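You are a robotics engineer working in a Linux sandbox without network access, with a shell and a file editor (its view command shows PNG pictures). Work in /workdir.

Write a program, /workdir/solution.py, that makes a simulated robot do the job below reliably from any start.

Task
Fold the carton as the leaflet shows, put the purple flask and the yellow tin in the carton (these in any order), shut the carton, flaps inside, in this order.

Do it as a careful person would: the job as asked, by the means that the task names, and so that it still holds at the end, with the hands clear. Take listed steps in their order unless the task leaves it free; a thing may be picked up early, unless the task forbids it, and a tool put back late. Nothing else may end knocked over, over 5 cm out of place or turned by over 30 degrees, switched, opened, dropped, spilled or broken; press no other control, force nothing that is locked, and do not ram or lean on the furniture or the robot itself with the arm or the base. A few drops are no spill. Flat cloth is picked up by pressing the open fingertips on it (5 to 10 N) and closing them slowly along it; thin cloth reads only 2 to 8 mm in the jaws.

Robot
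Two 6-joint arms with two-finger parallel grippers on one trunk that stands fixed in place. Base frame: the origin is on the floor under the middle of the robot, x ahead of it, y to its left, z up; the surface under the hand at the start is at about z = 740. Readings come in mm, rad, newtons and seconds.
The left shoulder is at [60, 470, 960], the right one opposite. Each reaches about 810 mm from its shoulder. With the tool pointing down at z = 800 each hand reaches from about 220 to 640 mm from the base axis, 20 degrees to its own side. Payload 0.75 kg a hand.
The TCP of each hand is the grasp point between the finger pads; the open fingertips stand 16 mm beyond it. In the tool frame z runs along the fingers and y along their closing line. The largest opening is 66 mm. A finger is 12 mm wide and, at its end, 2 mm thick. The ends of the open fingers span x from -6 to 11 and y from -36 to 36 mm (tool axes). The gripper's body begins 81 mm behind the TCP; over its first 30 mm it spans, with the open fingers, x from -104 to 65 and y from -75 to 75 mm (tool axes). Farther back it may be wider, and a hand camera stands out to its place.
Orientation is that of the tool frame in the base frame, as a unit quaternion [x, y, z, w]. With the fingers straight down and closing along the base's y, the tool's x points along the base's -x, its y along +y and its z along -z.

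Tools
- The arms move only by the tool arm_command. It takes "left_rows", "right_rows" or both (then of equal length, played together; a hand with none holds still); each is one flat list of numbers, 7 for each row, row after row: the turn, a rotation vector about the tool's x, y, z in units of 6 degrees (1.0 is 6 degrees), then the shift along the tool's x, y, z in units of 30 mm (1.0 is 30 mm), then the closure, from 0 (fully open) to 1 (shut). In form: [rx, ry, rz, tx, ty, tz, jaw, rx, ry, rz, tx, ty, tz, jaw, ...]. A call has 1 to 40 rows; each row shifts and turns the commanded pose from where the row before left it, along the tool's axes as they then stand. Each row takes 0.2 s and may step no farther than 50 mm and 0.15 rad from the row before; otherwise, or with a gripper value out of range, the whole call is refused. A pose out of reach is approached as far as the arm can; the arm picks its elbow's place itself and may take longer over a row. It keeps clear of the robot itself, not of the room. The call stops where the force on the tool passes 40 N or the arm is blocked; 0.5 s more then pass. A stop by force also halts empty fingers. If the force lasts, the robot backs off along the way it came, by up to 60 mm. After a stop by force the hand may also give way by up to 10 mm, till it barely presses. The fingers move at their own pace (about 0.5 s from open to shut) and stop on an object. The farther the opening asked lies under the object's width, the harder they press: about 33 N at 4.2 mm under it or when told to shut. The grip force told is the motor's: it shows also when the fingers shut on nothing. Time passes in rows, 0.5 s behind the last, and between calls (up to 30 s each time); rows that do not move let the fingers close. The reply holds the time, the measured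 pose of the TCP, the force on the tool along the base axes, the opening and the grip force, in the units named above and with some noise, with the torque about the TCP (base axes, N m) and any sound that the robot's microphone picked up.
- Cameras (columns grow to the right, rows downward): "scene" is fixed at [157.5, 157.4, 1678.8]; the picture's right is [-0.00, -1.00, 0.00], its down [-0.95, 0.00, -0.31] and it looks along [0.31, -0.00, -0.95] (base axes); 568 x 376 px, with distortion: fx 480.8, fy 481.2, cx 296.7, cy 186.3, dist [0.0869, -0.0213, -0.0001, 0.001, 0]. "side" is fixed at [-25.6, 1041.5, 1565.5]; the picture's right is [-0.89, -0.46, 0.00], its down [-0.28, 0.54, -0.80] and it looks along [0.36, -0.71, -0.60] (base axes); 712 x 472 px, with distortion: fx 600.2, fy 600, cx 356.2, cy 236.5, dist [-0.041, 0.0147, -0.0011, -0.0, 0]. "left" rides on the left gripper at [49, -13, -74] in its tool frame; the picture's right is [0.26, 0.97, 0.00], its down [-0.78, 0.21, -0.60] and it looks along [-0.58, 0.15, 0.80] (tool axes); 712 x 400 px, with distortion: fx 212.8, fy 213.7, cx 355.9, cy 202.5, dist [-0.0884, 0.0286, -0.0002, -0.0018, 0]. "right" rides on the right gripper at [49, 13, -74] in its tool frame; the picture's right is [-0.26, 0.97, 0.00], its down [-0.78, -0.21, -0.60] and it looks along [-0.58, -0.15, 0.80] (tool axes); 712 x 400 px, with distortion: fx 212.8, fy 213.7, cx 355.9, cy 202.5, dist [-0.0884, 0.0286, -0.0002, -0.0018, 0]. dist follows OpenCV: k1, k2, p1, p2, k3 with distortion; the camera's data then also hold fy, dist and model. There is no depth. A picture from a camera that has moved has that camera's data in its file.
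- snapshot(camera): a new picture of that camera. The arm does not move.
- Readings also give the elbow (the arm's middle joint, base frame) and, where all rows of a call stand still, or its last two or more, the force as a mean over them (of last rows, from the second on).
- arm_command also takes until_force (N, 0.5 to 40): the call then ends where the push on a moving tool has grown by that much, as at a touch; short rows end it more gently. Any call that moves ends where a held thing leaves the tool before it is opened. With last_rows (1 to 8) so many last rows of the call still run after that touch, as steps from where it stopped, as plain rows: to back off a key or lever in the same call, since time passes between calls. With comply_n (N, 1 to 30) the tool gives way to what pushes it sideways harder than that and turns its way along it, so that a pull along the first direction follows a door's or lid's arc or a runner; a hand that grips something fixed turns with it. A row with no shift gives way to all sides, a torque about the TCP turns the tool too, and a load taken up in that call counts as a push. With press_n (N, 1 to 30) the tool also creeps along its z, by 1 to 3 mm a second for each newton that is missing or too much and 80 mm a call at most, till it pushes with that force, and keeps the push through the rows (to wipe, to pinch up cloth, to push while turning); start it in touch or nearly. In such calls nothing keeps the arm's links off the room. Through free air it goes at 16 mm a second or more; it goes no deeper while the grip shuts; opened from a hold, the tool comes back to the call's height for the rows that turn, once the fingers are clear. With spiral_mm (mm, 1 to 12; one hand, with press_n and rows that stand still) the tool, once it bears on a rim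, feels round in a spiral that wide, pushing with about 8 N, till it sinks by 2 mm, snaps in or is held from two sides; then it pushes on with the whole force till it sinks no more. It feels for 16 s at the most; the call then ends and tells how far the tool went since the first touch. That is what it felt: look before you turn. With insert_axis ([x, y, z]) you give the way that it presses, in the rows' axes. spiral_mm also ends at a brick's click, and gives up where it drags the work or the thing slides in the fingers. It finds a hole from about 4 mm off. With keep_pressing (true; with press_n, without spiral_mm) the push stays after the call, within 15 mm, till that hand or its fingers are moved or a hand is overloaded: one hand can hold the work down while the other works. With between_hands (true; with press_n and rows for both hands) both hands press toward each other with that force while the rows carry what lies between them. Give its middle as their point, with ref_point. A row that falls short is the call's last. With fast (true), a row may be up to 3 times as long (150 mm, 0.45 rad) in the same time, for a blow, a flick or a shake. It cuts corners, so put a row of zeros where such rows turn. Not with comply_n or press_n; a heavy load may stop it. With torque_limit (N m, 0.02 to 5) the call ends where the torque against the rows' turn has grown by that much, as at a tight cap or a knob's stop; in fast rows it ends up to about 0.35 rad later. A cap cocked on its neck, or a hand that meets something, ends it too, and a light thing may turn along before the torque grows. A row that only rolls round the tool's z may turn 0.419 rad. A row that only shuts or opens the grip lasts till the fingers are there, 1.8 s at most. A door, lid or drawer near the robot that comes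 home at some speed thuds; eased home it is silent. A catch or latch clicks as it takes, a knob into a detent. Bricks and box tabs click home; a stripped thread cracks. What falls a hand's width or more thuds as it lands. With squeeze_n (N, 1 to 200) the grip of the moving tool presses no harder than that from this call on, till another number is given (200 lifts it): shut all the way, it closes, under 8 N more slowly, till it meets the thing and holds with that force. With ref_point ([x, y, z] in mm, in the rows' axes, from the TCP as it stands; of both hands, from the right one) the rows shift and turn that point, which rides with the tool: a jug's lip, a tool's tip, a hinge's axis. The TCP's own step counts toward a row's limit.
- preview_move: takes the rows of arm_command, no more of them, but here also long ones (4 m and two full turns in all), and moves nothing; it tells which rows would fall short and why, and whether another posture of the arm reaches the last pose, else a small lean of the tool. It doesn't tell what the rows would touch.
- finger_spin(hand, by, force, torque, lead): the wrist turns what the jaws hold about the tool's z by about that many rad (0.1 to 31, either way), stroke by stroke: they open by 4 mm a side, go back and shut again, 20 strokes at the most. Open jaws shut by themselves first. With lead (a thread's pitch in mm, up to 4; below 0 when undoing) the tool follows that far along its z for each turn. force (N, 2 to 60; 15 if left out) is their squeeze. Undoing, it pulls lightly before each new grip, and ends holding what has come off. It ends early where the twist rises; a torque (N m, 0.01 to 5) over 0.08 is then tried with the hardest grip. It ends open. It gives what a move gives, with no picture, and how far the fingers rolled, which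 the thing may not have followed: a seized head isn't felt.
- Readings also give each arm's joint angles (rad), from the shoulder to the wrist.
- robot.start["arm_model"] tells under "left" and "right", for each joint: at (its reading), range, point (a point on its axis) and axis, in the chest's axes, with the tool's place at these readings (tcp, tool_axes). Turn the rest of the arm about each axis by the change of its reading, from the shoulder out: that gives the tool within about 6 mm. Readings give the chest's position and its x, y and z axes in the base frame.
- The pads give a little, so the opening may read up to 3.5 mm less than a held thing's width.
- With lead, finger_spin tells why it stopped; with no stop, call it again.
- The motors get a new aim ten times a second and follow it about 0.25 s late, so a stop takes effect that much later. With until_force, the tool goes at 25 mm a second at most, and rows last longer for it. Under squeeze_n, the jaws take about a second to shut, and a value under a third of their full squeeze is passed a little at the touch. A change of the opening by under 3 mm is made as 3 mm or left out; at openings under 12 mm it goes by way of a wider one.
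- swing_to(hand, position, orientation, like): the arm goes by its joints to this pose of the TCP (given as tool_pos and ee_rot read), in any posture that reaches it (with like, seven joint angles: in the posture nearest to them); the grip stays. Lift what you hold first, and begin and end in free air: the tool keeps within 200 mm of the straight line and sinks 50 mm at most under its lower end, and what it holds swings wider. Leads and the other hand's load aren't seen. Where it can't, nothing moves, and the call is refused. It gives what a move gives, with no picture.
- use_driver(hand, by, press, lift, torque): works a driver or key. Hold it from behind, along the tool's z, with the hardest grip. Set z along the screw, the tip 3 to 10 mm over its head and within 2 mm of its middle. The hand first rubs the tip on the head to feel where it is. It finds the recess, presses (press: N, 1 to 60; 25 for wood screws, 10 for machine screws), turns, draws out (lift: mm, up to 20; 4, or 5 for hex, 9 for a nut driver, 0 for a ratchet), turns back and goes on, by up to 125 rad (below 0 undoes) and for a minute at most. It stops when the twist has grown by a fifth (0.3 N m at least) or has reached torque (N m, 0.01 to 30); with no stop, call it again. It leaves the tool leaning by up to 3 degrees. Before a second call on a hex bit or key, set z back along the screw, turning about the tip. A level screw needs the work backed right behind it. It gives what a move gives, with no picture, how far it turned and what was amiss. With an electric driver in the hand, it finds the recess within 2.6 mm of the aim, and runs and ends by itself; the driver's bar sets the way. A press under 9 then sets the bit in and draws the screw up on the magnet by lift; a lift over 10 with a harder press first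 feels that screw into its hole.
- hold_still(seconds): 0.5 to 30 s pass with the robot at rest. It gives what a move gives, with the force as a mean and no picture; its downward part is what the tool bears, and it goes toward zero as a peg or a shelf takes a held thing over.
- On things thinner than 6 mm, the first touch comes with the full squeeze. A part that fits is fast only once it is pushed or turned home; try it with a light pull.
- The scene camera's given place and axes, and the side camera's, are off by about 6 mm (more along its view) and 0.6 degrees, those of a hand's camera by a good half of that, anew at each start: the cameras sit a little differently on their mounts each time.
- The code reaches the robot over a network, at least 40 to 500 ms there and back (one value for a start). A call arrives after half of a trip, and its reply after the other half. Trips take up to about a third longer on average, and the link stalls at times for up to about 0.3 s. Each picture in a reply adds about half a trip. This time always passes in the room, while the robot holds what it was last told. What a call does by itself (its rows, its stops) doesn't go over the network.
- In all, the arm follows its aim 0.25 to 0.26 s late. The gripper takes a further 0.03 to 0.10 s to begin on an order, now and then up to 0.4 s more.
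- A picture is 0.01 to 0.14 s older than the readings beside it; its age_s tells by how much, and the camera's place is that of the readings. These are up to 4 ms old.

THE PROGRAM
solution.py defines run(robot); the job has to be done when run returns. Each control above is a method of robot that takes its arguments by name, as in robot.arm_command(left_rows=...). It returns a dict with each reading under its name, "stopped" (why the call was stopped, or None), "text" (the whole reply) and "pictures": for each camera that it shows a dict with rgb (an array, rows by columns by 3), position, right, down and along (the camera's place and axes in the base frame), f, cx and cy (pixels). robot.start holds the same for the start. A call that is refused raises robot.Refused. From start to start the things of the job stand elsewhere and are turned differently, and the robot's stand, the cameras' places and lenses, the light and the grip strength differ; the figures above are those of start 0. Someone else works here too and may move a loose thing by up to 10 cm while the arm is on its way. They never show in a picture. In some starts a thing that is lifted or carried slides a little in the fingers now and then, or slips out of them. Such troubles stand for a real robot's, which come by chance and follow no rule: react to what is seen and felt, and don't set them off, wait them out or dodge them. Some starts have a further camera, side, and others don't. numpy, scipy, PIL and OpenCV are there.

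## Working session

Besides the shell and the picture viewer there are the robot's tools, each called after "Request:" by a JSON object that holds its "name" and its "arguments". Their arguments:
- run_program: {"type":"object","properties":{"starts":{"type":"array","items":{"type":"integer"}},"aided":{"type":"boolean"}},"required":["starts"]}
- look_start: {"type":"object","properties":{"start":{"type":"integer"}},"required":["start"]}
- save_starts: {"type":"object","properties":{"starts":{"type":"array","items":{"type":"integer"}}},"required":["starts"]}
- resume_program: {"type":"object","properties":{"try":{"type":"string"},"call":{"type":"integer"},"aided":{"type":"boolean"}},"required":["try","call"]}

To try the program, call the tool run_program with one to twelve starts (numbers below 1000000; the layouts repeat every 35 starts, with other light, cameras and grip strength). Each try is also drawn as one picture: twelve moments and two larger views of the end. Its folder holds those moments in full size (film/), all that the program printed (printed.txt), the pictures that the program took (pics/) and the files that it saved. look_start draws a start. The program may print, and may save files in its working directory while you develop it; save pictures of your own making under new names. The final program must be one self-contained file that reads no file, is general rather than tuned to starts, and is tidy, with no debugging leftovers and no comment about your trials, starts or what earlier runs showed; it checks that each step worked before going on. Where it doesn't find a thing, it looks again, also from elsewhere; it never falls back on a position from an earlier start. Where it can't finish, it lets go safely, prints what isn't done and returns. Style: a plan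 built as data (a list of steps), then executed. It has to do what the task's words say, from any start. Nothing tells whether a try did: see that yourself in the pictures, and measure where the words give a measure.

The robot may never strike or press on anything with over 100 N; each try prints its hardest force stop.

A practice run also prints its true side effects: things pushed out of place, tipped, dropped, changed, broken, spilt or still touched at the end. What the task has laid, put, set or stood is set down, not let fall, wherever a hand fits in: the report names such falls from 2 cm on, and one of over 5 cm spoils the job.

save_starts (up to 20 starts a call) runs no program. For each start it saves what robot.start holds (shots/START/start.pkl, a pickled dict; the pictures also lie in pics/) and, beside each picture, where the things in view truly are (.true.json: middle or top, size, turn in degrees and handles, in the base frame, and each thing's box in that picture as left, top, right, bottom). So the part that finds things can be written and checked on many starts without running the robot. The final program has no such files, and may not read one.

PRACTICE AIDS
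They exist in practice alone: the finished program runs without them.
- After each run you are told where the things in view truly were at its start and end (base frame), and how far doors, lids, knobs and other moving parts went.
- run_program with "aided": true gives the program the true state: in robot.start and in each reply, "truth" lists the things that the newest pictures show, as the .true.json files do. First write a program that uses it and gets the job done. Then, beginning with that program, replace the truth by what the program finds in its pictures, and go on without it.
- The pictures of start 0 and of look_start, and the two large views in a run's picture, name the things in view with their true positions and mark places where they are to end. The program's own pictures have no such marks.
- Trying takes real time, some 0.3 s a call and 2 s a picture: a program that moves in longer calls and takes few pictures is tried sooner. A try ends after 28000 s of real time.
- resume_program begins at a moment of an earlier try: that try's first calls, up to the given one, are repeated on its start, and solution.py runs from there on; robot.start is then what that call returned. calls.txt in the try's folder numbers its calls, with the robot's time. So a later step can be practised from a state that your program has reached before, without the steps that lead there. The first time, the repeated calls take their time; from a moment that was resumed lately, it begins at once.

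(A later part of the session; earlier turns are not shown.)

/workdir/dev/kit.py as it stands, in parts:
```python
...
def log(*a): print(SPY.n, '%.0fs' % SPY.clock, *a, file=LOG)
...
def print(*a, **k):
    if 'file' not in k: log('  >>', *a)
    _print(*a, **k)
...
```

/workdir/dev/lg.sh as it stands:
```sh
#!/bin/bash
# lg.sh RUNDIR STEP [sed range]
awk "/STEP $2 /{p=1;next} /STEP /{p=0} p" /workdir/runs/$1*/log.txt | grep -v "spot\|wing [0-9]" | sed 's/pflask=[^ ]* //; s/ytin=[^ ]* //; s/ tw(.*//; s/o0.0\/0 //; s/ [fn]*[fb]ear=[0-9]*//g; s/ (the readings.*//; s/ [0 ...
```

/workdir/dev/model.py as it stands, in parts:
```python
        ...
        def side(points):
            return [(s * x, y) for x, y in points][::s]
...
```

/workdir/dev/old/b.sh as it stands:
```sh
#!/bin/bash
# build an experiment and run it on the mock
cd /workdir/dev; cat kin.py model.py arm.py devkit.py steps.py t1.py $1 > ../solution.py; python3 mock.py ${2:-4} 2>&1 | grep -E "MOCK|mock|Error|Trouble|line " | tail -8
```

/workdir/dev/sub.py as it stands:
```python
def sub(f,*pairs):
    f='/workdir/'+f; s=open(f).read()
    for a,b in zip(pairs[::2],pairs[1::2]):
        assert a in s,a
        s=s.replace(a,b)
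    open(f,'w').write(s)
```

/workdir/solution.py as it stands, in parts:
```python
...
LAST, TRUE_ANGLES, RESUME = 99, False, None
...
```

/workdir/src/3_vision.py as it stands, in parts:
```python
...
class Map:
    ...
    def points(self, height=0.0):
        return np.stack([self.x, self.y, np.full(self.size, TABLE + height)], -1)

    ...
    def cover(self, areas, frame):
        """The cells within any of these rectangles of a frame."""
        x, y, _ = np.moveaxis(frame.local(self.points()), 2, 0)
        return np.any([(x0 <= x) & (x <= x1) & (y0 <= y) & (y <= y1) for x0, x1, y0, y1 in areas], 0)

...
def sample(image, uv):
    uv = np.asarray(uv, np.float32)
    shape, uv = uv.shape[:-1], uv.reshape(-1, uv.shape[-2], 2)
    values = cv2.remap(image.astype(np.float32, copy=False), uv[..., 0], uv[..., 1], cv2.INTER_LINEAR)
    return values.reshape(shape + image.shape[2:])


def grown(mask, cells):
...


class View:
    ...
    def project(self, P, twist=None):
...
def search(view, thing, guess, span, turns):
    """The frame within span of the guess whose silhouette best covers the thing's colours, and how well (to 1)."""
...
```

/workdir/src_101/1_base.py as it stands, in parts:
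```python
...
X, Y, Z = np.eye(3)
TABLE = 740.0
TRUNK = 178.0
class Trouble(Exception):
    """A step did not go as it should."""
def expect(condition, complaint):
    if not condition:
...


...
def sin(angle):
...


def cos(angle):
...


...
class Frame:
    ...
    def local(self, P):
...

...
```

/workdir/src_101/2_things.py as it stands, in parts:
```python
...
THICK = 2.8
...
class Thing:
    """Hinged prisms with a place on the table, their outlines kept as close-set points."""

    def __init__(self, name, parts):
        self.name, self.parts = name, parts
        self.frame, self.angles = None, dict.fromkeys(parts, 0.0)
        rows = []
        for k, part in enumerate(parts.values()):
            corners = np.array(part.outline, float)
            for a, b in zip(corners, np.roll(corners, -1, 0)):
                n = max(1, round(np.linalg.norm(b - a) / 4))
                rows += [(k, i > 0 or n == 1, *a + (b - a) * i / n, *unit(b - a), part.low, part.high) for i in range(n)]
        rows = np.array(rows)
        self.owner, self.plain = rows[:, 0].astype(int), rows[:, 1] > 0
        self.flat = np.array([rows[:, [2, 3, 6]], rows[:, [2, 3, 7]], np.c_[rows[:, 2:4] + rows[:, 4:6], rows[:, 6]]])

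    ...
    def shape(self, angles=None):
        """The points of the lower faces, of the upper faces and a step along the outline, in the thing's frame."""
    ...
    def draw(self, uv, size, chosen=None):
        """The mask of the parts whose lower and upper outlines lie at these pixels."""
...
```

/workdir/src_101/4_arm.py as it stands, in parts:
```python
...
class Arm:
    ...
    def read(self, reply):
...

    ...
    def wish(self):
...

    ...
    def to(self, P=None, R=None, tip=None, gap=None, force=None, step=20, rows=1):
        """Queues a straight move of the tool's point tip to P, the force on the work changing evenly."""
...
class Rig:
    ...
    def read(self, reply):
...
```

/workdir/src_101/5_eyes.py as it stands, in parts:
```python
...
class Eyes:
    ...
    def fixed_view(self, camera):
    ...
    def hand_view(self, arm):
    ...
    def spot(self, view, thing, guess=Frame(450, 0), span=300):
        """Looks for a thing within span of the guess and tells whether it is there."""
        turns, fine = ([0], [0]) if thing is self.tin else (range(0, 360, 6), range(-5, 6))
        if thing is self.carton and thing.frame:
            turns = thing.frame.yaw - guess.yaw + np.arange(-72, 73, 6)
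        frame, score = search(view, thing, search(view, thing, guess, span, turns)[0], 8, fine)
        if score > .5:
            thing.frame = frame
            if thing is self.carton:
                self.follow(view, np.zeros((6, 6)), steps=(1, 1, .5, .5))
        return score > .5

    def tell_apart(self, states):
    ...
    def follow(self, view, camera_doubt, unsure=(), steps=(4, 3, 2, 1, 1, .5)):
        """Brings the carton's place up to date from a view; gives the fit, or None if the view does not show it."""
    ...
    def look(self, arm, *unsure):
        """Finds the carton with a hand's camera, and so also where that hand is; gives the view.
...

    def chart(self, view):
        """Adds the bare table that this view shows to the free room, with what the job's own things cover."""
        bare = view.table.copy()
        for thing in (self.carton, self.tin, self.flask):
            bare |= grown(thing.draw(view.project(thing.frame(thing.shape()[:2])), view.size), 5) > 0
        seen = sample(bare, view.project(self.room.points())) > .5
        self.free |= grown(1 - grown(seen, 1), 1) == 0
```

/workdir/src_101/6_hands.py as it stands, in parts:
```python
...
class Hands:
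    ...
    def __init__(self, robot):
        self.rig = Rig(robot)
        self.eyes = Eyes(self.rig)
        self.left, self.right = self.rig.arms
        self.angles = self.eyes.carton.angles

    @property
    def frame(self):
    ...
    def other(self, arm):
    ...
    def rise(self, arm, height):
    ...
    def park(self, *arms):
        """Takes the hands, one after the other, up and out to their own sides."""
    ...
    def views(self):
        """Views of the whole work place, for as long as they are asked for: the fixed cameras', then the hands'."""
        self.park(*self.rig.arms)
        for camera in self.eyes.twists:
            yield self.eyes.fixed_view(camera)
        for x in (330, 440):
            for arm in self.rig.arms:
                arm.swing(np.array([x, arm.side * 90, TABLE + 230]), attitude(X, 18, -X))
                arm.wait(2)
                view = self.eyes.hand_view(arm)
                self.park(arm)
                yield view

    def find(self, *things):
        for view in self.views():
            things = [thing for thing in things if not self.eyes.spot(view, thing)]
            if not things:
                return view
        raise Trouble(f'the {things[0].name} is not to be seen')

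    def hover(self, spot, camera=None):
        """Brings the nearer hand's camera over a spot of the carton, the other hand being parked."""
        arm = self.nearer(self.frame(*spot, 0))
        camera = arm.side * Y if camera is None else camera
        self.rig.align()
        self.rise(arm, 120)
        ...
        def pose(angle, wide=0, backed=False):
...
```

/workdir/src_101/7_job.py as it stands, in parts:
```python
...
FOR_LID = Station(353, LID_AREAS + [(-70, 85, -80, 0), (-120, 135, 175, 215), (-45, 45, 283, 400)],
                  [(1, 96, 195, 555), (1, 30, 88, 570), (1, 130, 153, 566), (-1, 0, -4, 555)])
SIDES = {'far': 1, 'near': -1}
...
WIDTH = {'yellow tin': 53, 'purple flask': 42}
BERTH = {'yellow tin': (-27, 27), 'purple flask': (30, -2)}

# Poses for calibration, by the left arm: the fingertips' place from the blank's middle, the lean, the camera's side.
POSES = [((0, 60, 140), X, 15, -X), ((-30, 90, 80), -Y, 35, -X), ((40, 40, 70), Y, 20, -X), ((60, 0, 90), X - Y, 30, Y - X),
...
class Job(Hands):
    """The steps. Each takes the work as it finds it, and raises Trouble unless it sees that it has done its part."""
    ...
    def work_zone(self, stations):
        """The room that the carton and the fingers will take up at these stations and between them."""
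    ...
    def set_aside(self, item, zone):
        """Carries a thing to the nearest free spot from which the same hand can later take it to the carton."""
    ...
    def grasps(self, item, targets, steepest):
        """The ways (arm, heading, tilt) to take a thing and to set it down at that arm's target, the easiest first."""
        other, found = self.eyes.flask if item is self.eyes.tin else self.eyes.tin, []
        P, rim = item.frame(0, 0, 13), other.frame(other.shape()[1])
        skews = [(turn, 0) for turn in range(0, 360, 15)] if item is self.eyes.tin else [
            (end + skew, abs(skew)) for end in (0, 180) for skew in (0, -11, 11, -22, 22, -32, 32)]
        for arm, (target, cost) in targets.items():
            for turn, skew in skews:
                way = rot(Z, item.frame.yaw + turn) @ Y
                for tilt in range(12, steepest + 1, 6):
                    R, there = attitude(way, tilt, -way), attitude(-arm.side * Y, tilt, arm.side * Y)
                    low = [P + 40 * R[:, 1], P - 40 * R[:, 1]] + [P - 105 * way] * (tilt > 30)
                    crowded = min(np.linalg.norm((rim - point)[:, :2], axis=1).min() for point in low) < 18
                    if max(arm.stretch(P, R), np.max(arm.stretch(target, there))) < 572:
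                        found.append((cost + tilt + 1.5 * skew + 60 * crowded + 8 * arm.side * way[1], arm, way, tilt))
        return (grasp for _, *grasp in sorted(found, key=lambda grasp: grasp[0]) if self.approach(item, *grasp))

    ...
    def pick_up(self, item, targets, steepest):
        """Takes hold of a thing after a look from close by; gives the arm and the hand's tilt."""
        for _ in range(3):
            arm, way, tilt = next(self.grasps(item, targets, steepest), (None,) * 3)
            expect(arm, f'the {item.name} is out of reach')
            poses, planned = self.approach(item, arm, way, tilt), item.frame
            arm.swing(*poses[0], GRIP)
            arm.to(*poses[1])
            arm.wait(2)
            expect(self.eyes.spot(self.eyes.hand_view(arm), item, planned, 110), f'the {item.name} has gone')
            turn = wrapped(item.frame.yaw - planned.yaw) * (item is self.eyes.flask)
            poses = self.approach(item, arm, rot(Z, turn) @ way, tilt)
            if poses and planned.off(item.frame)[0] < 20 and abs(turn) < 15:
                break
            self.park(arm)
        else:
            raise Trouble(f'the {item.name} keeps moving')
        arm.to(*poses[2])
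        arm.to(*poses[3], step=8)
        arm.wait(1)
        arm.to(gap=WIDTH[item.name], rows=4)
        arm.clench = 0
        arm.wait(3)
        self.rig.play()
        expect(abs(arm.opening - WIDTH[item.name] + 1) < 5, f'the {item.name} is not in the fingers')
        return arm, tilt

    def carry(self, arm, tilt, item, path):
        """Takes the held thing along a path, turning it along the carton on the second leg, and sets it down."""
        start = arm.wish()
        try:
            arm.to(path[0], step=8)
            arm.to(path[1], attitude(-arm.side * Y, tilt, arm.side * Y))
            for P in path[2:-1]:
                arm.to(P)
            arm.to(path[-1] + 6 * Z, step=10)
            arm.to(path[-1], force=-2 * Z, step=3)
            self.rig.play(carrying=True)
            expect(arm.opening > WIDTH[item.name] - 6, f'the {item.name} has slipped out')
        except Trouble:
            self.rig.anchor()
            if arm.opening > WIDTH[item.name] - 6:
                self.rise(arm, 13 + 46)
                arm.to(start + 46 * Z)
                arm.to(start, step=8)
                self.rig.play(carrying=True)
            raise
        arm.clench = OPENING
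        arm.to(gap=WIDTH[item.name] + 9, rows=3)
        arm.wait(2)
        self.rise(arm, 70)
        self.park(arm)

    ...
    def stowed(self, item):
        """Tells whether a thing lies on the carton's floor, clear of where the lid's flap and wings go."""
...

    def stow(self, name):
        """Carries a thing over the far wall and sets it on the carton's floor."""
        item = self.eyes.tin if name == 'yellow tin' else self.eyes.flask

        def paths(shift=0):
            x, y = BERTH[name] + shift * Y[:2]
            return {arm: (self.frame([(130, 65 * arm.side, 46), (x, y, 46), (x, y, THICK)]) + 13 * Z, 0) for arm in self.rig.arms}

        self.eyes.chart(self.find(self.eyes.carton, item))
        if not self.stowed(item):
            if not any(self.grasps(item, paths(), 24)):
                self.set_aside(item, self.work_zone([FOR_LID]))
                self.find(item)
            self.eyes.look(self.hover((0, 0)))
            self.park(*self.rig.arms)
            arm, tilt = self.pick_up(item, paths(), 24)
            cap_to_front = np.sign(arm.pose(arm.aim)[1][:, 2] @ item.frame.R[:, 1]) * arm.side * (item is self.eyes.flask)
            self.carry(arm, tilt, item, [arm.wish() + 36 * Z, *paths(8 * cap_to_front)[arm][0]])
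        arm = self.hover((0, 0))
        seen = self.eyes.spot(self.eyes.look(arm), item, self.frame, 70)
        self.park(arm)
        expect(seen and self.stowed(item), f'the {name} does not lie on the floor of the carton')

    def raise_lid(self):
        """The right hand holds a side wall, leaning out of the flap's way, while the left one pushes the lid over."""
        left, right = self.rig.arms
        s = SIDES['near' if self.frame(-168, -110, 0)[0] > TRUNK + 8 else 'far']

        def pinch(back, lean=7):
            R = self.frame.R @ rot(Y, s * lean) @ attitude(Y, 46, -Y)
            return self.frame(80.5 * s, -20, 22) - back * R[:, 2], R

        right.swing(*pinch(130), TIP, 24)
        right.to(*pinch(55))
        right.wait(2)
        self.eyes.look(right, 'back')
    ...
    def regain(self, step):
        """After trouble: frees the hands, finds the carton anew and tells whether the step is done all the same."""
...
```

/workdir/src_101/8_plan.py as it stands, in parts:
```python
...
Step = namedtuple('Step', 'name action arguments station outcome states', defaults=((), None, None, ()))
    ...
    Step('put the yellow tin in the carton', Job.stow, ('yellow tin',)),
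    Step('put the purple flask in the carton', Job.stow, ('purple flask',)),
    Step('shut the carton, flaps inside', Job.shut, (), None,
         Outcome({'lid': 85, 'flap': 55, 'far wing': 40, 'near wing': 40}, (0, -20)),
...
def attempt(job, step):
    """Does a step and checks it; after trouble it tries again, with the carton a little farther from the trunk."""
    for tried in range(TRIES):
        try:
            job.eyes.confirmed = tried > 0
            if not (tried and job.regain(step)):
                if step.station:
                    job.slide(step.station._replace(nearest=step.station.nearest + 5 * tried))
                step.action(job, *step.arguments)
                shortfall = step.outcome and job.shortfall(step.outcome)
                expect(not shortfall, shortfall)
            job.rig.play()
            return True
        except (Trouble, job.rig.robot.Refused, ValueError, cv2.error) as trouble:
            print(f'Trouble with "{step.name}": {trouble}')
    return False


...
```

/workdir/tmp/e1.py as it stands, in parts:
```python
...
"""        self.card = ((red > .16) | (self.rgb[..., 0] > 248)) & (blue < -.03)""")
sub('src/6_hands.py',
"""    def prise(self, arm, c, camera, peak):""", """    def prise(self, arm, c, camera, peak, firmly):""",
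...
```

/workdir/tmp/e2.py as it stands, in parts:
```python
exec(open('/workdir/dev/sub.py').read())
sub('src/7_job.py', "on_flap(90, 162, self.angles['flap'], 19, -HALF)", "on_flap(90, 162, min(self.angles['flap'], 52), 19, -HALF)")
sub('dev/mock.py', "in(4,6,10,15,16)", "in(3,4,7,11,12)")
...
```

```bash
cd /workdir; awk '/STEP 17/,0' runs/101_start71/log.txt | grep -v spot | sed 's/ tw(.*//; s/o0.0\/0 //; s/ [fn]*[fb]ear=[0-9]*//g; s/ (the readings.*//; s/ [0-9]*s  */ /' | cut -c1-200 | head -70; dev/lg.sh 101_start80 17 | head -40
```

```text
371 STEP 17 shut the carton, flaps inside
372 r(86 -58 60) e(1 1 -0) F(-1 -3 3) o24.0/24   
373 look right (269.7 -33.5 -5.9) err(3.7 5.5 1.1) 58/0
374 r(81 -21 21) e(0 -1 -1) F(1 2 -2) o24.0/24   
375 l(-1 284 20) e(-1 -1 0) F(1 1 2) r(82 -20 21) e(2 -0 -1) F(-2 -4 -4) o1.8/0  carton=266,-38,747,-7,4 pflask=284,-62,772,164,25 ytin=322,-21,758,-165,4 fside=88 
377 l(0 -25 110) e(0 -1 1) F(-0 1 0)  back=91 lid=56 
378 held carton=265,-40,747,-7,4 pflask=283,-64,772,164,25
379 r(81 -20 21) e(1 0 -1) F(-2 -3 3) o2.1/0  carton=266,-39,741,-6,0 pflask=283,-63,768,164,27 ytin=321,-21,756,-164,0 lid=54 
380 r(81 -20 21) e(0 0 -1) F(-1 -3 3) o24.0/24   
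381 l(1 17 68) e(1 1 2) F(1 -4 -6) r(1 -120 120) e(1 0 -0) F(-0 -0 -2) o63.9/64  carton=267,-37,741,-6,0 pflask=281,-61,767,167,26 ytin=321,-19,756,-164,0 lid=64 
382 look right (269.8 -35.1 -5.3) err(2.8 1.9 0.7) 94/0
383 l(3 80 28) e(3 4 -4) F(-0 -5 -1) r(-1 -87 81) e(-1 5 6) F(1 -2 -7) o63.6/64  lid=66 fwing=106 
384 l(2 77 29) e(2 1 -3) F(-2 -1 4) r(1 -52 71) e(1 6 7) F(0 3 -6) o37.8/39  carton=268,-40,741,-5,0 pflask=282,-63,767,169,26 fwing=101 flap=120 
385 l(3 76 29) e(3 1 -3) F(-2 -0 4) r(3 -46 62) e(3 14 19) F(2 6 -21) o38.1/39  fwing=103 flap=129 
385 >> Trouble with "shut the carton, flaps inside": the flap has caught on the front wall
388 l(4 77 29) e(2 0 0) F(-1 0 -0) o12.6/10 r(3 -45 64) e(-0 2 2) F(1 2 -3) o48.0/48  carton=268,-45,741,-6,0 pflask=278,-67,768,170,27 ytin=321,-25,756,-164,0 lid=58 fwing=101 flap=113 
389 carton=266,-63,741,-4,0 pflask=273,-76,756,-171,0 ytin=318,-40,756,-163,0 
391 look scene (267.8 -61.1 -4.3) err(1.8 1.9 -0.3) 402/2
392 r(83 -60 58) e(-2 -1 -2) F(-1 -3 3) o23.7/24  back=49 lid=36 
393 look right (269.7 -58.1 -3.5) err(3.7 4.9 0.5) 74/0
394 r(80 -21 23) e(-1 -1 1) F(1 2 0) o23.7/24   
395 l(-1 287 19) e(-1 2 -1) F(1 -4 -0) r(80 -20 23) e(-0 -0 1) F(0 0 -6) o1.8/0  carton=265,-62,747,-5,4 pflask=273,-75,761,-172,4 ytin=319,-40,758,-163,4 
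397 l(1 -26 112) e(1 -2 3) F(0 0 -1)  back=84 lid=60 flap=74 
398 held pflask=273,-77,760,-171,4 lid=58 flap=76
399 r(80 -20 22) e(-0 -0 0) F(1 3 -1) o1.8/0  carton=266,-63,741,-4,0 pflask=273,-76,756,-171,0 ytin=318,-41,756,-162,0 back=88 flap=73 
400 r(81 -21 22) e(0 -1 0) F(0 1 1) o24.0/24   
401 l(-1 15 69) e(-1 -0 2) F(1 -1 -3) r(-3 -124 117) e(-3 -4 -3) F(2 4 -0) o63.9/64  ytin=319,-39,756,-162,0 lid=67 flap=58 
402 look right (268.6 -59.8 -3.3) err(2.6 2.2 0.7) 95/0
403 l(3 78 28) e(3 2 -4) F(-2 1 4) r(1 -88 81) e(1 4 6) F(-0 -1 -7) o63.6/64  pflask=273,-78,756,-171,0 ytin=318,-42,756,-163,0 fwing=106 
404 l(-1 74 29) e(-1 -2 -3) F(-2 5 8) r(1 -54 69) e(1 4 5) F(-0 3 -5) o37.5/39  carton=265,-68,741,-4,0 pflask=272,-82,756,-171,0 ytin=316,-46,756,-163,0 fwing=110 flap=124 
405 l(-1 74 29) e(-1 -2 -3) F(-2 5 8) r(3 -49 58) e(3 11 15) F(2 1 -15) o38.4/39  lid=69 fwing=116 flap=130 
405 >> Trouble with "shut the carton, flaps inside": the flap has caught on the front wall
408 l(0 75 29) e(1 1 -0) F(0 -2 -1) o10.2/10 r(3 -50 57) e(0 -1 -1) F(-1 -2 2) o48.0/48  carton=265,-73,741,-4,0 pflask=272,-86,756,-171,0 ytin=315,-51,756,-163,0 lid=66 fwing=101 flap=119 
409 carton=264,-80,741,-4,0 pflask=272,-92,756,-170,0 ytin=313,-56,756,-162,0 
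411 look scene (268.6 -77.7 -2.2) err(4.6 2.3 1.8) 250/1
412 r(85 -59 62) e(-0 1 2) F(-1 -2 2) o23.7/24  back=49 lid=39 
413 look right (267.8 -74.8 -3.0) err(3.8 5.2 1.0) 63/0
414 r(81 -19 21) e(0 1 -1) F(-1 -2 3) o23.7/24   
415 l(-3 287 20) e(-3 2 -0) F(0 -1 1) r(82 -19 21) e(1 1 -1) F(-2 -5 -2) o1.8/0  carton=264,-79,747,-4,4 pflask=272,-91,761,-170,4 ytin=314,-56,758,-162,4 
417 l(-1 -27 112) e(-1 -3 3) F(-1 5 1)  back=82 lid=61 flap=76 
418 held carton=263,-81,746,-3,3 pflask=271,-93,760,-169,3
419 r(80 -20 21) e(-0 -0 -1) F(-1 -2 2) o2.1/0  carton=263,-81,742,-3,0 pflask=271,-93,756,-169,0 ytin=312,-57,756,-162,0 
420 r(80 -20 21) e(-1 -0 -1) F(-1 -2 2) o24.0/24  back=86 
421 l(1 15 69) e(1 -1 2) F(-0 1 -3) r(-0 -120 118) e(-0 -0 -2) F(-1 -1 4) o63.9/64  back=85 lid=71 flap=61 
422 look right (266.9 -78.0 -2.8) err(2.9 2.0 0.2) 96/0
423 l(4 79 27) e(4 4 -5) F(-2 0 5) r(1 -88 82) e(1 5 7) F(1 -1 -9) o63.6/64  pflask=271,-96,756,-169,0 ytin=313,-59,756,-162,1 back=87 fwing=99 
424 l(0 73 30) e(0 -2 -2) F(-4 8 9) r(2 -53 70) e(2 5 6) F(-1 2 -5) o38.1/39  carton=264,-88,741,-3,0 pflask=271,-101,756,-168,0 ytin=312,-65,756,-162,0 lid=68 flap=125 
425 l(1 73 30) e(1 -2 -2) F(-4 8 9) r(4 -47 59) e(4 14 16) F(3 4 -20) o39.0/39  flap=131 
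425 >> Trouble with "shut the carton, flaps inside": the flap has caught on the front wall
427 ! swing_to stopped (right hand): the held thing left the tool; the commanded pose is now the measured one
430 l(2 74 29) e(2 1 -0) F(-1 -0 0) o15.3/10 r(4 -44 61) e(0 3 1) F(0 -1 -1) o48.3/50  carton=265,-94,741,-3,0 pflask=270,-107,756,-167,0 ytin=311,-71,756,-162,0 lid=62 flap=120 
431 carton=264,-102,741,-3,0 pflask=269,-114,756,-167,0 ytin=310,-78,756,-162,0 
433 look scene (268.1 -100.1 -2.0) err(4.1 1.9 1.0) 252/0
434 r(83 -60 60) e(-2 -1 0) F(1 1 1) o24.0/24  back=50 
435 look right (267.1 -97.2 -2.6) err(3.1 4.8 0.4) 67/0
436 r(80 -22 21) e(-0 -2 -1) F(-1 -0 2) o24.0/24  lid=40 
437 l(-1 285 19) e(-1 0 -1) F(-1 2 4) r(81 -21 22) e(1 -1 -0) F(-1 -0 -5) o1.8/0  carton=263,-101,746,-3,4 pflask=269,-113,761,-167,4 ytin=310,-78,758,-162,4 
439 l(-1 -23 112) e(-1 0 2) F(1 -3 -2)  back=80 lid=64 flap=76 
440 held 
441 r(80 -21 21) e(-0 -1 -1) F(1 3 -2) o2.1/0  carton=263,-103,742,-3,0 pflask=268,-114,756,-166,0 ytin=309,-78,756,-161,0 lid=62 
442 r(81 -21 22) e(0 -1 -0) F(0 1 -1) o24.0/24   
443 l(0 16 67) e(0 0 1) F(-1 1 -2) r(-1 -121 118) e(-1 -1 -2) F(1 1 1) o63.9/64  carton=263,-101,741,-3,0 back=85 lid=71 flap=62 
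444 look right (266.2 -99.2 -2.1) err(3.2 1.8 0.9) 98/0
445 l(-0 74 30) e(-0 -1 -2) F(-2 6 5) r(-2 -92 75) e(-2 1 -0) F(1 -0 -2) o63.9/64  carton=263,-107,741,-3,0 pflask=268,-119,756,-166,0 ytin=308,-82,756,-161,0 back=91 
446 l(-0 73 31) e(-0 -2 -1) F(-1 4 6) r(0 -57 64) e(0 1 0) F(-0 3 0) o39.9/39  pflask=268,-121,756,-165,0 flap=123 
447 l(-0 73 31) e(-0 -2 -1) F(-1 4 6) r(1 -58 45) e(1 2 2) F(-0 1 -2) o40.2/39  lid=78 flap=125 
448 l(0 76 29) e(0 0 -3) F(-2 4 5) r(-2 -75 42) e(-2 -3 -3) F(1 1 -6) o46.8/46  carton=261,-106,741,-3,0 lid=92 flap=89 
449 held 
451 pflask=267,-119,756,-165,0 
452 held 
330 r(-89 -61 59) e(-4 -1 -1) F(2 1 1) o24.1/24   
331 look right (355.3 -24.9 0.1) err(-4.7 3.1 0.1) 195/0
332 r(-84 -20 21) e(-4 0 -1) F(2 -0 0) o24.1/24   
333 ! arm_command right hand out of reach, approached as far as the arm can: row 7 (row 7: the arm would meet the robot's body; short by 6.0 mm and 0.017 rad)
333 l(-10 347 155) e(-10 62 135) F(168 -240 -236) r(-83 -19 21) e(-2 1 -1) F(-2 -7 -1) o2.1/0  carton=361,-27,747,1,4 
333 >> Trouble with "shut the carton, flaps inside": a move went out of reach
336 l(-10 347 155) e(-0 0 -0) F(0 -0 1) o10.1/10 r(-82 -19 21) e(1 -0 -0) F(-1 -1 1) o12.3/12  carton=360,-27,741,1,0 back=18 
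339 look scene (352.7 -27.0 0.3) err(-7.3 -0.0 -0.7) 502/1
340 r(86 -59 60) e(1 0 -0) F(-1 -1 1) o23.6/24   
341 look right (354.7 -24.9 -0.0) err(-5.3 2.1 -1.0) 59/0
342 r(80 -19 24) e(-1 1 2) F(-0 -1 1) o23.6/24   
343 l(-1 285 19) e(-1 0 -1) F(-0 0 0) r(81 -18 23) e(1 2 1) F(-3 -5 -3) o2.1/0  carton=358,-26,747,0,4 
345 l(0 -22 113) e(0 2 4) F(3 -7 -5)  carton=358,-29,746,1,4 lid=54 back=91 
346 held ytin=318,-3,763,-74,3
347 r(80 -20 24) e(-0 -0 2) F(2 3 -2) o2.1/0  carton=359,-31,741,2,0 
348 r(80 -20 24) e(-1 -0 2) F(1 2 -1) o23.9/24   
349 l(-1 17 68) e(-1 1 2) F(1 -3 -4) r(0 -120 120) e(0 -0 -0) F(-0 0 1) o64.0/64  carton=359,-29,741,2,0 flap=47 lid=64 
350 look right (355.0 -27.3 1.1) err(-4.0 1.7 -0.9) 90/0
351 l(-0 76 31) e(0 1 -1) F(-0 -0 2) r(-2 -92 75) e(-2 1 -0) F(1 0 -2) o64.0/64  lid=71 
352 l(1 75 31) e(1 0 -1) F(-1 -1 2) r(2 -56 66) e(2 2 2) F(-0 4 -4) o39.5/39  carton=360,-33,742,2,0 flap=115 lid=73 back=87 
353 l(1 75 31) e(1 -1 -1) F(-1 -0 2) r(1 -59 44) e(1 2 1) F(-2 -0 2) o39.9/39  flap=117 lid=83 
354 l(2 76 30) e(2 1 -2) F(-1 1 2) r(-1 -71 41) e(-1 1 -3) F(0 -1 -7) o45.6/46  carton=358,-37,741,1,0 flap=88 lid=92 back=91 top=82 
355 held 
358 held 
359 r(-0 -18 138) e(-0 2 2) F(1 1 -3) o65.5/66  flap=85 lid=95 back=88 inner=97 
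360 look right (352.9 -30.7 0.7) err(-5.1 6.3 -0.3) 99/0
360 measure lid 93.0 true 95
360 measure flap 85.5 true 85
361 >> ok to 18
362 >> END carton=358,-37,741,1,0 flap=85 fwing=101 lid=95 back=88 nwing=97 inner=97 top=82 front=89 nside=89 fside=90
```

```bash
cd /workdir; for d in runs/08[4-9]_* runs/090* runs/101*; do [ -f $d/state17.pkl ] && echo "$(basename $d) $(awk '/STEP 17/{p=1;next} p' $d/log.txt | grep -v spot | head -2 | sed 's/ tw(.*//; s/e(.*) F([^)]*)//' | awk '{$1="";$2="";printf "%s", $0}' | cut -c1-120) T$(awk '/STEP 17/{p=1;next} p' $d/log.txt | grep -c Trouble)"; done | sed 's/  */ /g' | cut -c1-130; python3 - <<'E'
import re,glob,numpy as np
out={'yellow tin':[],'purple flask':[]}
for d in sorted(glob.glob('/workdir/runs/08[4-9]_*')+glob.glob('/workdir/runs/090*')+glob.glob('/workdir/runs/101*')):
    try: L=open(d+'/log.txt').read().split('\n')
    except: continue
    for a,b in zip(L,L[1:]):
        m=re.search(r'look (left|right) \((.*?)\)',a);n=re.search(r'spot (left|right) (yellow tin|purple flask) \((.*?)\)',b)
        if m and n:
            x,y,t=map(float,m[2].split());u,v,w=map(float,n[3].split());c,s=np.cos(np.radians(t)),np.sin(np.radians(t))
            out[n[2]].append(((u-x)*c+(v-y)*s,-(u-x)*s+(v-y)*c,(w-t+90)%180-90))
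for k,v in out.items(): print(k,len(v));print(np.percentile(v,[0,5,50,95,100],axis=0).round(1).T)
E
```

```text
084_start0 T0
084_start12 T0
084_start15 T0
084_start16 T0
084_start17 T0
084_start18 T0
084_start19 T0
084_start3 T0
084_start4 T0
084_start7 T0
087_start1 r(-85 -58 58) o24.1/24 look right (368.1 -25.2 1.8) err(3.1 5.8 0.8) 139/0 T0
087_start10 r(-85 -59 58) o23.6/24 look right (354.3 -27.3 0.2) err(-5.7 0.7 0.2) 189/0 T0
087_start11 r(-87 -61 59) o24.2/24 look right (358.2 -29.4 0.7) err(4.2 3.6 -0.3) 180/0 T0
087_start13 r(-85 -59 58) o24.2/24 look right (362.2 -30.6 1.7) err(5.2 7.4 -0.3) 159/0 T1
087_start14 r(-83 -61 59) o24.5/24 look right (354.7 -17.8 1.4) err(-0.3 -0.8 -0.6) 185/0 T0
087_start19 r(-84 -60 59) o24.5/24 look right (355.0 -31.8 -2.1) err(-1.0 0.2 -0.1) 207/0 T0
087_start2 r(-86 -58 57) o23.8/24 look right (360.0 -27.7 0.9) err(3.0 -0.7 -0.1) 169/0 T0
087_start4 r(-86 -62 58) o23.8/24 look right (366.4 -29.2 1.5) err(3.4 -2.2 -0.5) 173/0 T1
087_start5 r(-85 -58 61) o24.0/24 look right (347.5 -25.1 -4.3) err(4.5 -3.1 -1.3) 157/0 T5
087_start6 r(-87 -59 57) o24.1/24 look right (356.3 -19.9 1.8) err(-0.7 3.1 -0.2) 189/0 T0
087_start8 r(-86 -59 59) o23.8/24 look right (364.6 -26.4 1.8) err(2.6 -0.4 -0.2) 192/0 T0
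087_start9 r(-86 -60 59) o24.0/24 look right (362.2 -25.6 1.0) err(-5.8 1.4 -0.0) 190/0 T0
088_start5 r(86 -59 60) o24.0/24 carton=343,-22,741,-3,0 pflask=376,-23,756,2,0 ytin=319,-2,756,79,0 ffear=90 inner=97 top=82 bac 
089_start5 r(86 -59 60) o24.0/24 carton=343,-22,741,-3,0 pflask=376,-23,756,2,0 ytin=319,-2,756,79,0 ffear=90 inner=97 top=82 bac 
090_start38 r(86 -59 59) o24.0/24 look right (357.0 -30.6 -3.5) err(2.0 -3.6 -1.5) 56/0 T0
090_start40 r(86 -59 60) o24.3/24 look right (351.3 -20.9 -1.6) err(5.3 -2.9 -0.6) 83/0 T0
090_start42 r(85 -61 61) o24.1/24 look right (351.2 -17.3 0.3) err(-0.8 0.7 -0.7) 70/0 T0
090_start47 r(86 -60 61) o23.8/24 look right (358.8 -22.2 2.2) err(2.8 2.8 0.2) 59/0 T0
090_start48 r(84 -58 57) o24.1/24 look right (363.6 -28.1 1.5) err(1.6 6.9 0.5) 85/0 T0
090_start49 r(84 -60 58) o24.1/24 look right (363.0 -25.3 -0.4) err(-1.0 -1.3 -1.4) 68/2 T0
090_start50 r(84 -57 60) o24.0/24 look right (362.5 -25.7 1.2) err(-2.5 -0.7 0.2) 99/0 T0
090_start51 r(85 -57 62) o24.1/24 look right (362.4 -35.3 1.7) err(-1.6 -3.3 -0.3) 87/7 T2
090_start52 r(86 -60 60) o24.1/24 look right (353.4 -19.0 0.3) err(-1.6 3.0 -0.7) 67/0 T0
090_start53 r(84 -60 59) o23.9/24 look right (361.2 -23.4 -0.2) err(2.2 -7.4 -1.2) 75/0 T5
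090_start54 r(84 -57 62) o24.4/24 look right (362.0 -28.1 1.0) err(0.0 -0.1 0.0) 66/0 T0
101_start35 r(-86 -59 60) o24.0/24 look right (363.2 -24.6 1.4) err(3.2 -2.6 -0.6) 196/0 T0
101_start38 r(-85 -61 60) o24.0/24 look right (366.6 -25.0 0.1) err(2.6 -2.0 -0.9) 160/0 T0
101_start49 r(-83 -63 60) o24.1/24 look right (369.2 -25.4 1.4) err(0.2 -1.4 -0.6) 183/0 T0
101_start51 r(-85 -60 59) o23.8/24 look right (360.8 -27.2 -0.0) err(-0.2 -0.2 -0.0) 142/0 T0
101_start53 r(-86 -60 59) o23.9/24 look right (356.6 -21.5 0.9) err(1.6 -7.5 -1.1) 151/0 T0
101_start71 r(86 -58 60) o24.0/24 look right (269.7 -33.5 -5.9) err(3.7 5.5 1.1) 58/0 T3
101_start75 r(85 -63 62) o24.0/24 look right (352.0 -20.1 -1.0) err(5.0 -2.1 -1.0) 79/0 T0
101_start76 r(-86 -59 60) o23.8/24 look right (362.1 -23.0 0.7) err(-0.9 2.0 -0.3) 190/0 T0
101_start80 r(-89 -61 59) o24.1/24 look right (355.3 -24.9 0.1) err(-4.7 3.1 0.1) 195/0 T1
101_start81 r(-84 -61 59) o23.8/24 look right (366.0 -23.3 0.2) err(7.0 4.7 -0.8) 175/0 T0
101_start87 r(-86 -59 61) o24.3/24 look right (363.4 -21.4 1.4) err(-1.6 5.6 0.4) 194/0 T0
yellow tin 45
[[-32.7 -31.  -29.  -26.8 -24. ]
 [ 23.2  24.2  27.6  35.3  36.7]
 [  0.    0.    0.    0.    0. ]]
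purple flask 44
[[ 23.   28.2  31.5  35.9  37.5]
 [-12.1 -11.5   2.6  14.4  14.8]
 [-13.  -10.8  -4.    3.    6. ]]
```

```bash
cd /workdir; python3 - <<'E'
exec(open('/workdir/dev/sub.py').read())
sub('src/2_things.py',
"""    \"\"\"Hinged prisms with a place on the table, their outlines kept as close-set points.\"\"\"
""","""    \"\"\"Hinged prisms with a place on the table, their outlines kept as close-set points.

    missed counts how often in a row a close look has not found the thing where it was seen from afar.
    \"\"\"
""",
"""        self.frame, self.angles = None, dict.fromkeys(parts, 0.0)
""","""        self.frame, self.angles, self.missed = None, dict.fromkeys(parts, 0.0), 0
""")
sub('src/5_eyes.py',
"""        if score > .5:
            thing.frame = frame
            if thing is self.carton:
                self.follow(view, np.zeros((6, 6)), steps=(1, 1, .5, .5))
        return score > .5
""","""        if score < (.5 if thing is self.carton else .45):
            return False
        thing.frame = frame
        if thing is self.carton:
            self.follow(view, np.zeros((6, 6)), steps=(1, 1, .5, .5))
        return True
""",
"""    def chart(self, view):
        \"\"\"Adds the bare table that this view shows to the free room, with what the job's own things cover.\"\"\"
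        bare = view.table.copy()
        for thing in (self.carton, self.tin, self.flask):
            bare |= grown(thing.draw(view.project(thing.frame(thing.shape()[:2])), view.size), 5) > 0
        seen = sample(bare, view.project(self.room.points())) > .5
        self.free |= grown(1 - grown(seen, 1), 1) == 0
""","""    def chart(self, views):
        \"\"\"Adds the bare table that these views show to the free room, with what the job's own things cover.\"\"\"
        for view in views:
            bare = view.table.copy()
            for thing in (self.carton, self.tin, self.flask):
                bare |= grown(thing.draw(view.project(thing.frame(thing.shape()[:2])), view.size), 5) > 0
            seen = sample(bare, view.project(self.room.points())) > .5
            self.free |= grown(1 - grown(seen, 1), 1) == 0
""")
sub('src/6_hands.py',
"""        \"\"\"Views of the whole work place, for as long as they are asked for: the fixed cameras', then the hands'.\"\"\"
        self.park(*self.rig.arms)
        for camera in self.eyes.twists:
            yield self.eyes.fixed_view(camera)
""","""        \"\"\"Views of the whole work place, for as long as they are asked for: from above, by the hands, from the side.\"\"\"
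        self.park(*self.rig.arms)
        yield self.eyes.fixed_view('scene')
""",
"""                self.park(arm)
                yield view

    def find(self, *things):
        for view in self.views():
            things = [thing for thing in things if not self.eyes.spot(view, thing)]
            if not things:
                return view
        raise Trouble(f'the {things[0].name} is not to be seen')
""","""                self.park(arm)
                yield view
        if 'side' in self.eyes.twists:
            yield self.eyes.fixed_view('side')

    def find(self, *things):
        \"\"\"Looks till it has seen all these things, passing over the views that have misled it; gives the views.\"\"\"
        views = []
        for view in self.views():
            things = [thing for thing in things if len(views) < thing.missed % 4 or not self.eyes.spot(view, thing)]
            views.append(view)
            if not things:
                return views
        raise Trouble(f'the {things[0].name} is not to be seen')
""",
"""        self.angles = self.eyes.carton.angles
""","""        self.angles, self.tried = self.eyes.carton.angles, 0
""")
sub('src/7_job.py',
"""            expect(self.eyes.spot(self.eyes.hand_view(arm), item, planned, 110), f'the {item.name} has gone')
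""","""            item.missed = 0 if self.eyes.spot(self.eyes.hand_view(arm), item, planned, 110) else item.missed + 1
            expect(not item.missed, f'the {item.name} has gone')
""",
"""        P, rim = item.frame(0, 0, 13), other.frame(other.shape()[1])
""","""        P, rim = item.frame(0, 0, 13), np.vstack([thing.frame(thing.shape()[1]) for thing in (other, self.eyes.carton)])
        rim = rim[rim[:, 2] > TABLE + 15]
""",
"""                self.rise(arm, 13 + 46)
                arm.to(start + 46 * Z)
""","""                self.rise(arm, 13 + OVER_WALLS)
                arm.to(start + OVER_WALLS * Z)
""",
"""BERTH = {'yellow tin': (-27, 27), 'purple flask': (30, -2)}
""","""BERTH = {'yellow tin': (-27, 27), 'purple flask': (30, -2)}
OVER_WALLS = 56
""",
"""        s = SIDES['near' if self.frame(-168, -110, 0)[0] > TRUNK + 8 else 'far']
""","""        s = SIDES['near' if self.frame(-168, -110, 0)[0] > TRUNK + 10 + 8 * self.tried else 'far']
""")
s=open('/workdir/src/7_job.py').read()
a=s.index("    def stow(self, name):");b=s.index("    def raise_lid(self):")
s=s[:a]+'''    def amiss(self, items):
        """Looks into the carton and gives those of the things that have yet to be put in their berths."""
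        eyes, view = self.eyes, self.eyes.look(self.hover((0, 0)))
        self.park(*self.rig.arms)
        wrong = [item for item in items if not (eyes.spot(view, item, self.frame, 70) and self.stowed(item))]
        if wrong == [eyes.flask] and self.frame.local(eyes.tin.frame.origin)[0] > BERTH['yellow tin'][0] + 9:
            return [eyes.tin, eyes.flask]
        return wrong

    def bring(self, item):
        """Carries a thing over the far wall and sets it on the carton's floor."""
        def paths(shift=0):
            x, y = BERTH[item.name] + shift * Y[:2]
            return {arm: (self.frame([(130, 65 * arm.side, OVER_WALLS), (x, y, OVER_WALLS), (x, y, THICK)]) + 13 * Z, 0)
                    for arm in self.rig.arms}

        self.eyes.chart(self.find(item))
        if not any(self.grasps(item, paths(), 24)):
            self.set_aside(item, self.work_zone([FOR_LID]))
            self.find(item)
        arm, tilt = self.pick_up(item, paths(), 24)
        cap_to_front = np.sign(arm.pose(arm.aim)[1][:, 2] @ item.frame.R[:, 1]) * arm.side * (item is self.eyes.flask)
        self.carry(arm, tilt, item, [arm.wish() + 36 * Z, *paths(8 * cap_to_front)[arm][0]])

    def stow(self, *names):
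        """Sees to it that all these things lie in the carton."""
        items = [item for item in (self.eyes.tin, self.eyes.flask) if item.name in names]
        for item in self.amiss(items):
            self.bring(item)
        wrong = [item.name for item in self.amiss(items)]
        expect(not wrong, f'not in place on the floor of the carton: {", ".join(wrong)}')

'''+s[b:]
open('/workdir/src/7_job.py','w').write(s)
sub('src/8_plan.py',
"""    Step('put the purple flask in the carton', Job.stow, ('purple flask',)),
""","""    Step('put the purple flask in the carton, beside the tin', Job.stow, ('yellow tin', 'purple flask')),
""",
"""            job.eyes.confirmed = tried > 0
""","""            job.tried, job.eyes.confirmed = tried, tried > 0
""")
E
cat dev/mock.py; cat dev/b.sh
```

```text
"""contact-free stand-in for the robot: catches crashes, reach problems and near misses before a real try"""
import sys,pickle,glob,json,os,numpy as np,cv2
from scipy.spatial.transform import Rotation as Rot
from scipy.spatial import cKDTree
def box(x,y,z,n=12): return np.array([(a,b,c) for a in np.linspace(*x,2+int((x[1]-x[0])/n)) for b in np.linspace(*y,2+int((y[1]-y[0])/n)) for c in np.linspace(*z,2+int((z[1]-z[0])/n))])
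D405=np.array([(-100-12*u+36*v,y,-88-18*u-23*v) for u in(0,.5,1) for v in np.linspace(0,1,5) for y in(-21,-7,7,21)])
BODY=np.vstack([box((-21,21),(-75,75),(-100,-81),9),box((20,65),(-22,22),(-88,-70),9),D405,box((-70,-28),(-18,18),(-135,-118)),box((-30,30),(-30,30),(-235,-100),15)])
class Mock:
    class Refused(Exception): pass
    def __init__(s,st):
        s.start=pickle.load(open(f'/workdir/shots/{st}/start.pkl','rb'));s.T={}
        for f in glob.glob(f'/workdir/shots/{st}/pics/*.true.json'):
            t=json.load(open(f))
            for x in (t if isinstance(t,list) else t['things']): s.T[x['name']]=x
        s.start.setdefault('text','');s.t=0;s.worst={};s.notes=[]
    def attach(s,g):
        s.g=g;job=s.job=g['JOB'];eyes=job.eyes;s.arms={a.name:a for a in job.rig.arms};Frame=g['Frame']
        s.q={h:a.q for h,a in s.arms.items()};s.cmd={h:a.sent[:2] for h,a in s.arms.items()}
        s.true={n:Frame(*s.T[n]['centre'][:2],s.T[n]['yaw']) for n in('carton','yellow tin','purple flask')}
        f=s.true['purple flask'];s.true['purple flask']=Frame(*f(0,-12,0)[:2],f.yaw)
        view=g['View'](s.start['pictures']['scene']);view.table|=g['grown']((view.light<-.55)&~view.purple,2)>0
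        def spot(v,t,*a):
            if t.frame is None or t.name!='carton': t.frame=s.true[t.name]
            return True
        def seen(*a): job.rig.play(); s.t+=.5; return view
        want={'top':65,'inner':2,'flap':56,'back':19,'far wing':98,'near wing':98}
        def measure(v,n,**k): eyes.carton.angles[n]=want.get(n,87); return eyes.carton.angles[n]
        eyes.spot,eyes.fixed_view,eyes.hand_view,eyes.look,eyes.measure=spot,seen,seen,seen,measure
        eyes.sight=lambda arm:(seen(),g['Sighting'](arm,0,0,0,0,0))[1]
        g['calibrate']=lambda *a:eyes.carton.frame;g['fit']=lambda *a,**k:g['Fit'](eyes.carton.frame,np.zeros(6),0,0,0,0)
        carry=job.carry
        def carried(arm,tilt,item,path):
            way=arm.pose(arm.aim)[1][:,2];flip=way@item.frame.R[:,1]*-arm.side<0
            s.true[item.name]=Frame(*path[-1][:2],180*flip);s.notes.append('%s%s%d(%.0f,%.0f)'%(item.name[0],arm.name[0].upper(),tilt,*path[-1][:2]));carry(arm,tilt,item,path)
        job.carry=carried
        slide=g['Job'].slide
        s.last=None
    def note(s,key,value,limit):
        if value<limit and value<s.worst.get((s.g['STEP'],key),1e9): s.worst[s.g['STEP'],key]=value
    def reply(s):
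        r={k:v for k,v in s.start.items() if k not in('pictures','arm_model')}; r.update(text='click',stopped=None,clock=s.t,pictures={})
        f=s.job.frame
        if f and f is not s.last: s.last=f; s.notes.append('C%d(%.0f,%.0f)'%(s.g['STEP'],f.x,f.y))
        for h,a in s.arms.items():
            p,R=a.chain.forward(a.aim)[:2]; r[h+'_joint angles']=np.insert(a.aim,2,0).tolist(); r[h+'_tool_pos']=p.tolist(); r[h+'_ee_rot']=Rot.from_matrix(R).as_quat().tolist(); r[h+'_opening']=a.gap+3*(s.g['STEP'] in(3,4,7,11,12,13) and 50<a.gap<57)
        return r
    def swing_to(s,hand,position,orientation,like=None):
        s.cmd[hand]=(np.array(position),Rot.from_quat(orientation).as_matrix()); s.t+=1; return s.reply()
    def arm_command(s,left_rows=None,right_rows=None,**kw):
        rows={h:np.reshape(r,(-1,7)) for h,r in(('left',left_rows),('right',right_rows)) if r is not None};n=len(next(iter(rows.values())));assert n<=40 and all(len(r)==n for r in rows.values())
        for k in range(n):
            for h in rows:
                r=rows[h][k];ch=s.arms[h].chain;p,R=s.cmd[h]; assert np.linalg.norm(r[:3])*np.radians(6)<=.15 and np.linalg.norm(r[3:6])*30<=50 and 0<=r[6]<=1,(h,r)
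                s.cmd[h]=(p+R@r[3:6]*30,R@Rot.from_rotvec(np.radians(6)*r[:3]).as_matrix()); q,e=ch.inverse(*s.cmd[h],s.q[h])
                s.note('reach '+h[0],-e,-1);s.note('jump '+h[0],-np.abs(q-s.q[h]).max()*100,-30);s.note('q5 '+h[0],q[4]*100,25);s.q[h]=q
            if k%2==0 or k==n-1:
                B={}
                for h,a in s.arms.items():
                    p,R=a.chain.forward(s.q[h]+s.g['SAG']*a.chain.weight(s.q[h]))[:2];B[h]=p+np.vstack([BODY,s.g['FINGER']+[0,15,0],(s.g['FINGER']+[0,15,0])*[1,-1,1]])@R.T
                    if h in rows: near=B[h][B[h][:,2]<836];s.note('platform '+h[0],near[:,0].min()-178 if len(near) else 99,12)
                if np.linalg.norm(s.cmd['left'][0]-s.cmd['right'][0])<330:
                    d,i=cKDTree(B['left']).query(B['right']);j=d.argmin();s.note('hands',d[j],18)
                    if os.environ.get('V') and d[j]<18:
                        PT=np.vstack([BODY,s.g['FINGER'],s.g['FINGER']]);print(s.g['STEP'],s.g['SPY'].n,k,'%.0f'%d[j],*[s.job.frame.local(s.cmd[h][0]).round() for h in s.arms],PT[i[j]].round(),PT[j].round())
        s.t+=.2*n+.8; return s.reply()
    def hold_still(s,seconds): s.t+=seconds; return s.reply()
if __name__=='__main__':
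    os.makedirs('/workdir/tmp/mock',exist_ok=True); os.chdir('/workdir/tmp/mock')
    for st in map(int,sys.argv[1:]):
        g={};exec(compile(open('/workdir/solution.py').read(),'/workdir/solution.py','exec'),g);m=Mock(st);out=[]
        g['_print']=lambda *a,**k:out.append(' '.join(map(str,a))) if 'file' not in k else print(*a,**k)
        g['run'](m);print(st,'%.0fs'%m.t,*m.notes,*[o for o in dict.fromkeys(out) if not o.startswith(('END','ok to'))],'|',*['%d:%s=%.0f'%(*k,v) for k,v in m.worst.items()],flush=True)
        f=m.job.eyes.free;cv2.imwrite(f'free{st}.png',f[::-1,::-1]*np.uint8(255))
#!/bin/bash
# dev build: b.sh [LAST] [TRUE_ANGLES] [RESUME] [extra.py]
cd /workdir; { cat src/[1-9]_*.py; echo "LAST, TRUE_ANGLES, RESUME = ${1:-99}, ${2:-False}, ${3:-None}"; cat dev/kit.py $4; } > solution.py; python3 -m py_compile solution.py
```

```bash
cd /workdir; dev/b.sh; (python3 dev/mock.py 0 1 9 > tmp/m1.txt 2>&1 &  python3 dev/mock.py 5 18 11 > tmp/m2.txt 2>&1; wait); cat tmp/m1.txt tmp/m2.txt | cut -c1-330; cat > tmp/re.py <<'E'
if os.getcwd().endswith('71'): RESUME = (RESUME[0], 16)
_attempt = attempt
def attempt(job, step):
    if STEP == 16 and os.getcwd().endswith('71'): job.rig.read(SPY.robot.start); job.regain(step)
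    return _attempt(job, step)
E
dev/b.sh 99 False "('101',15)" tmp/re.py; sed -n 340,350p runs/101_start71/calls.txt
```

```text
0 1073s C1(420,178) yR18(538,-92) C3(310,176) C4(370,80) C7(370,-4) yR12(343,23) pL42(570,152) pL18(400,2) | 4:hands=17 4:platform l=12 11:hands=16 12:hands=10 17:hands=13
1 1099s C1(316,5) pL24(522,300) C3(310,44) C4(370,48) C7(286,40) C11(366,-20) yR12(339,7) pL18(396,-14) | 4:platform l=11 8:jump r=-32 11:hands=15 12:hands=9 17:hands=13
9 1110s C1(447,53) pR12(530,-172) C3(310,56) C4(370,56) C7(298,28) C11(366,-20) yL36(558,128) yL18(339,7) pR12(396,-30) | 4:hands=18 4:platform l=11 8:jump r=-30 11:hands=15 12:hands=9 17:hands=13
5 1090s C1(318,-2) yR12(538,-172) C3(310,-44) C4(370,-44) C7(298,28) C11(366,-20) yR12(339,7) pL24(396,-30) | 4:platform r=11 8:jump r=-30 11:hands=15 12:hands=9 17:hands=13
18 1028s C1(346,-118) pL12(542,136) C3(310,-80) C4(370,-44) yR24(343,-17) pL24(400,-54) | 4:platform r=11 11:hands=16 12:hands=9 17:hands=13
11 1071s C1(330,-158) C3(310,-156) C4(370,-80) C7(298,28) C11(366,-20) yR12(339,7) pL18(396,-14) | 4:hands=17 4:platform r=12 11:hands=15 12:hands=9 17:hands=13
340 1094.3 s arm_command
341 1104.0 s arm_command
342 1105.7 s arm_command
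343 1105.8 s snapshot
344 1106.9 s swing_to
345 1107.8 s swing_to
346 1109.2 s arm_command
347 1112.7 s arm_command
348 1112.8 s snapshot
349 1113.2 s snapshot
350 1118.0 s arm_command
```

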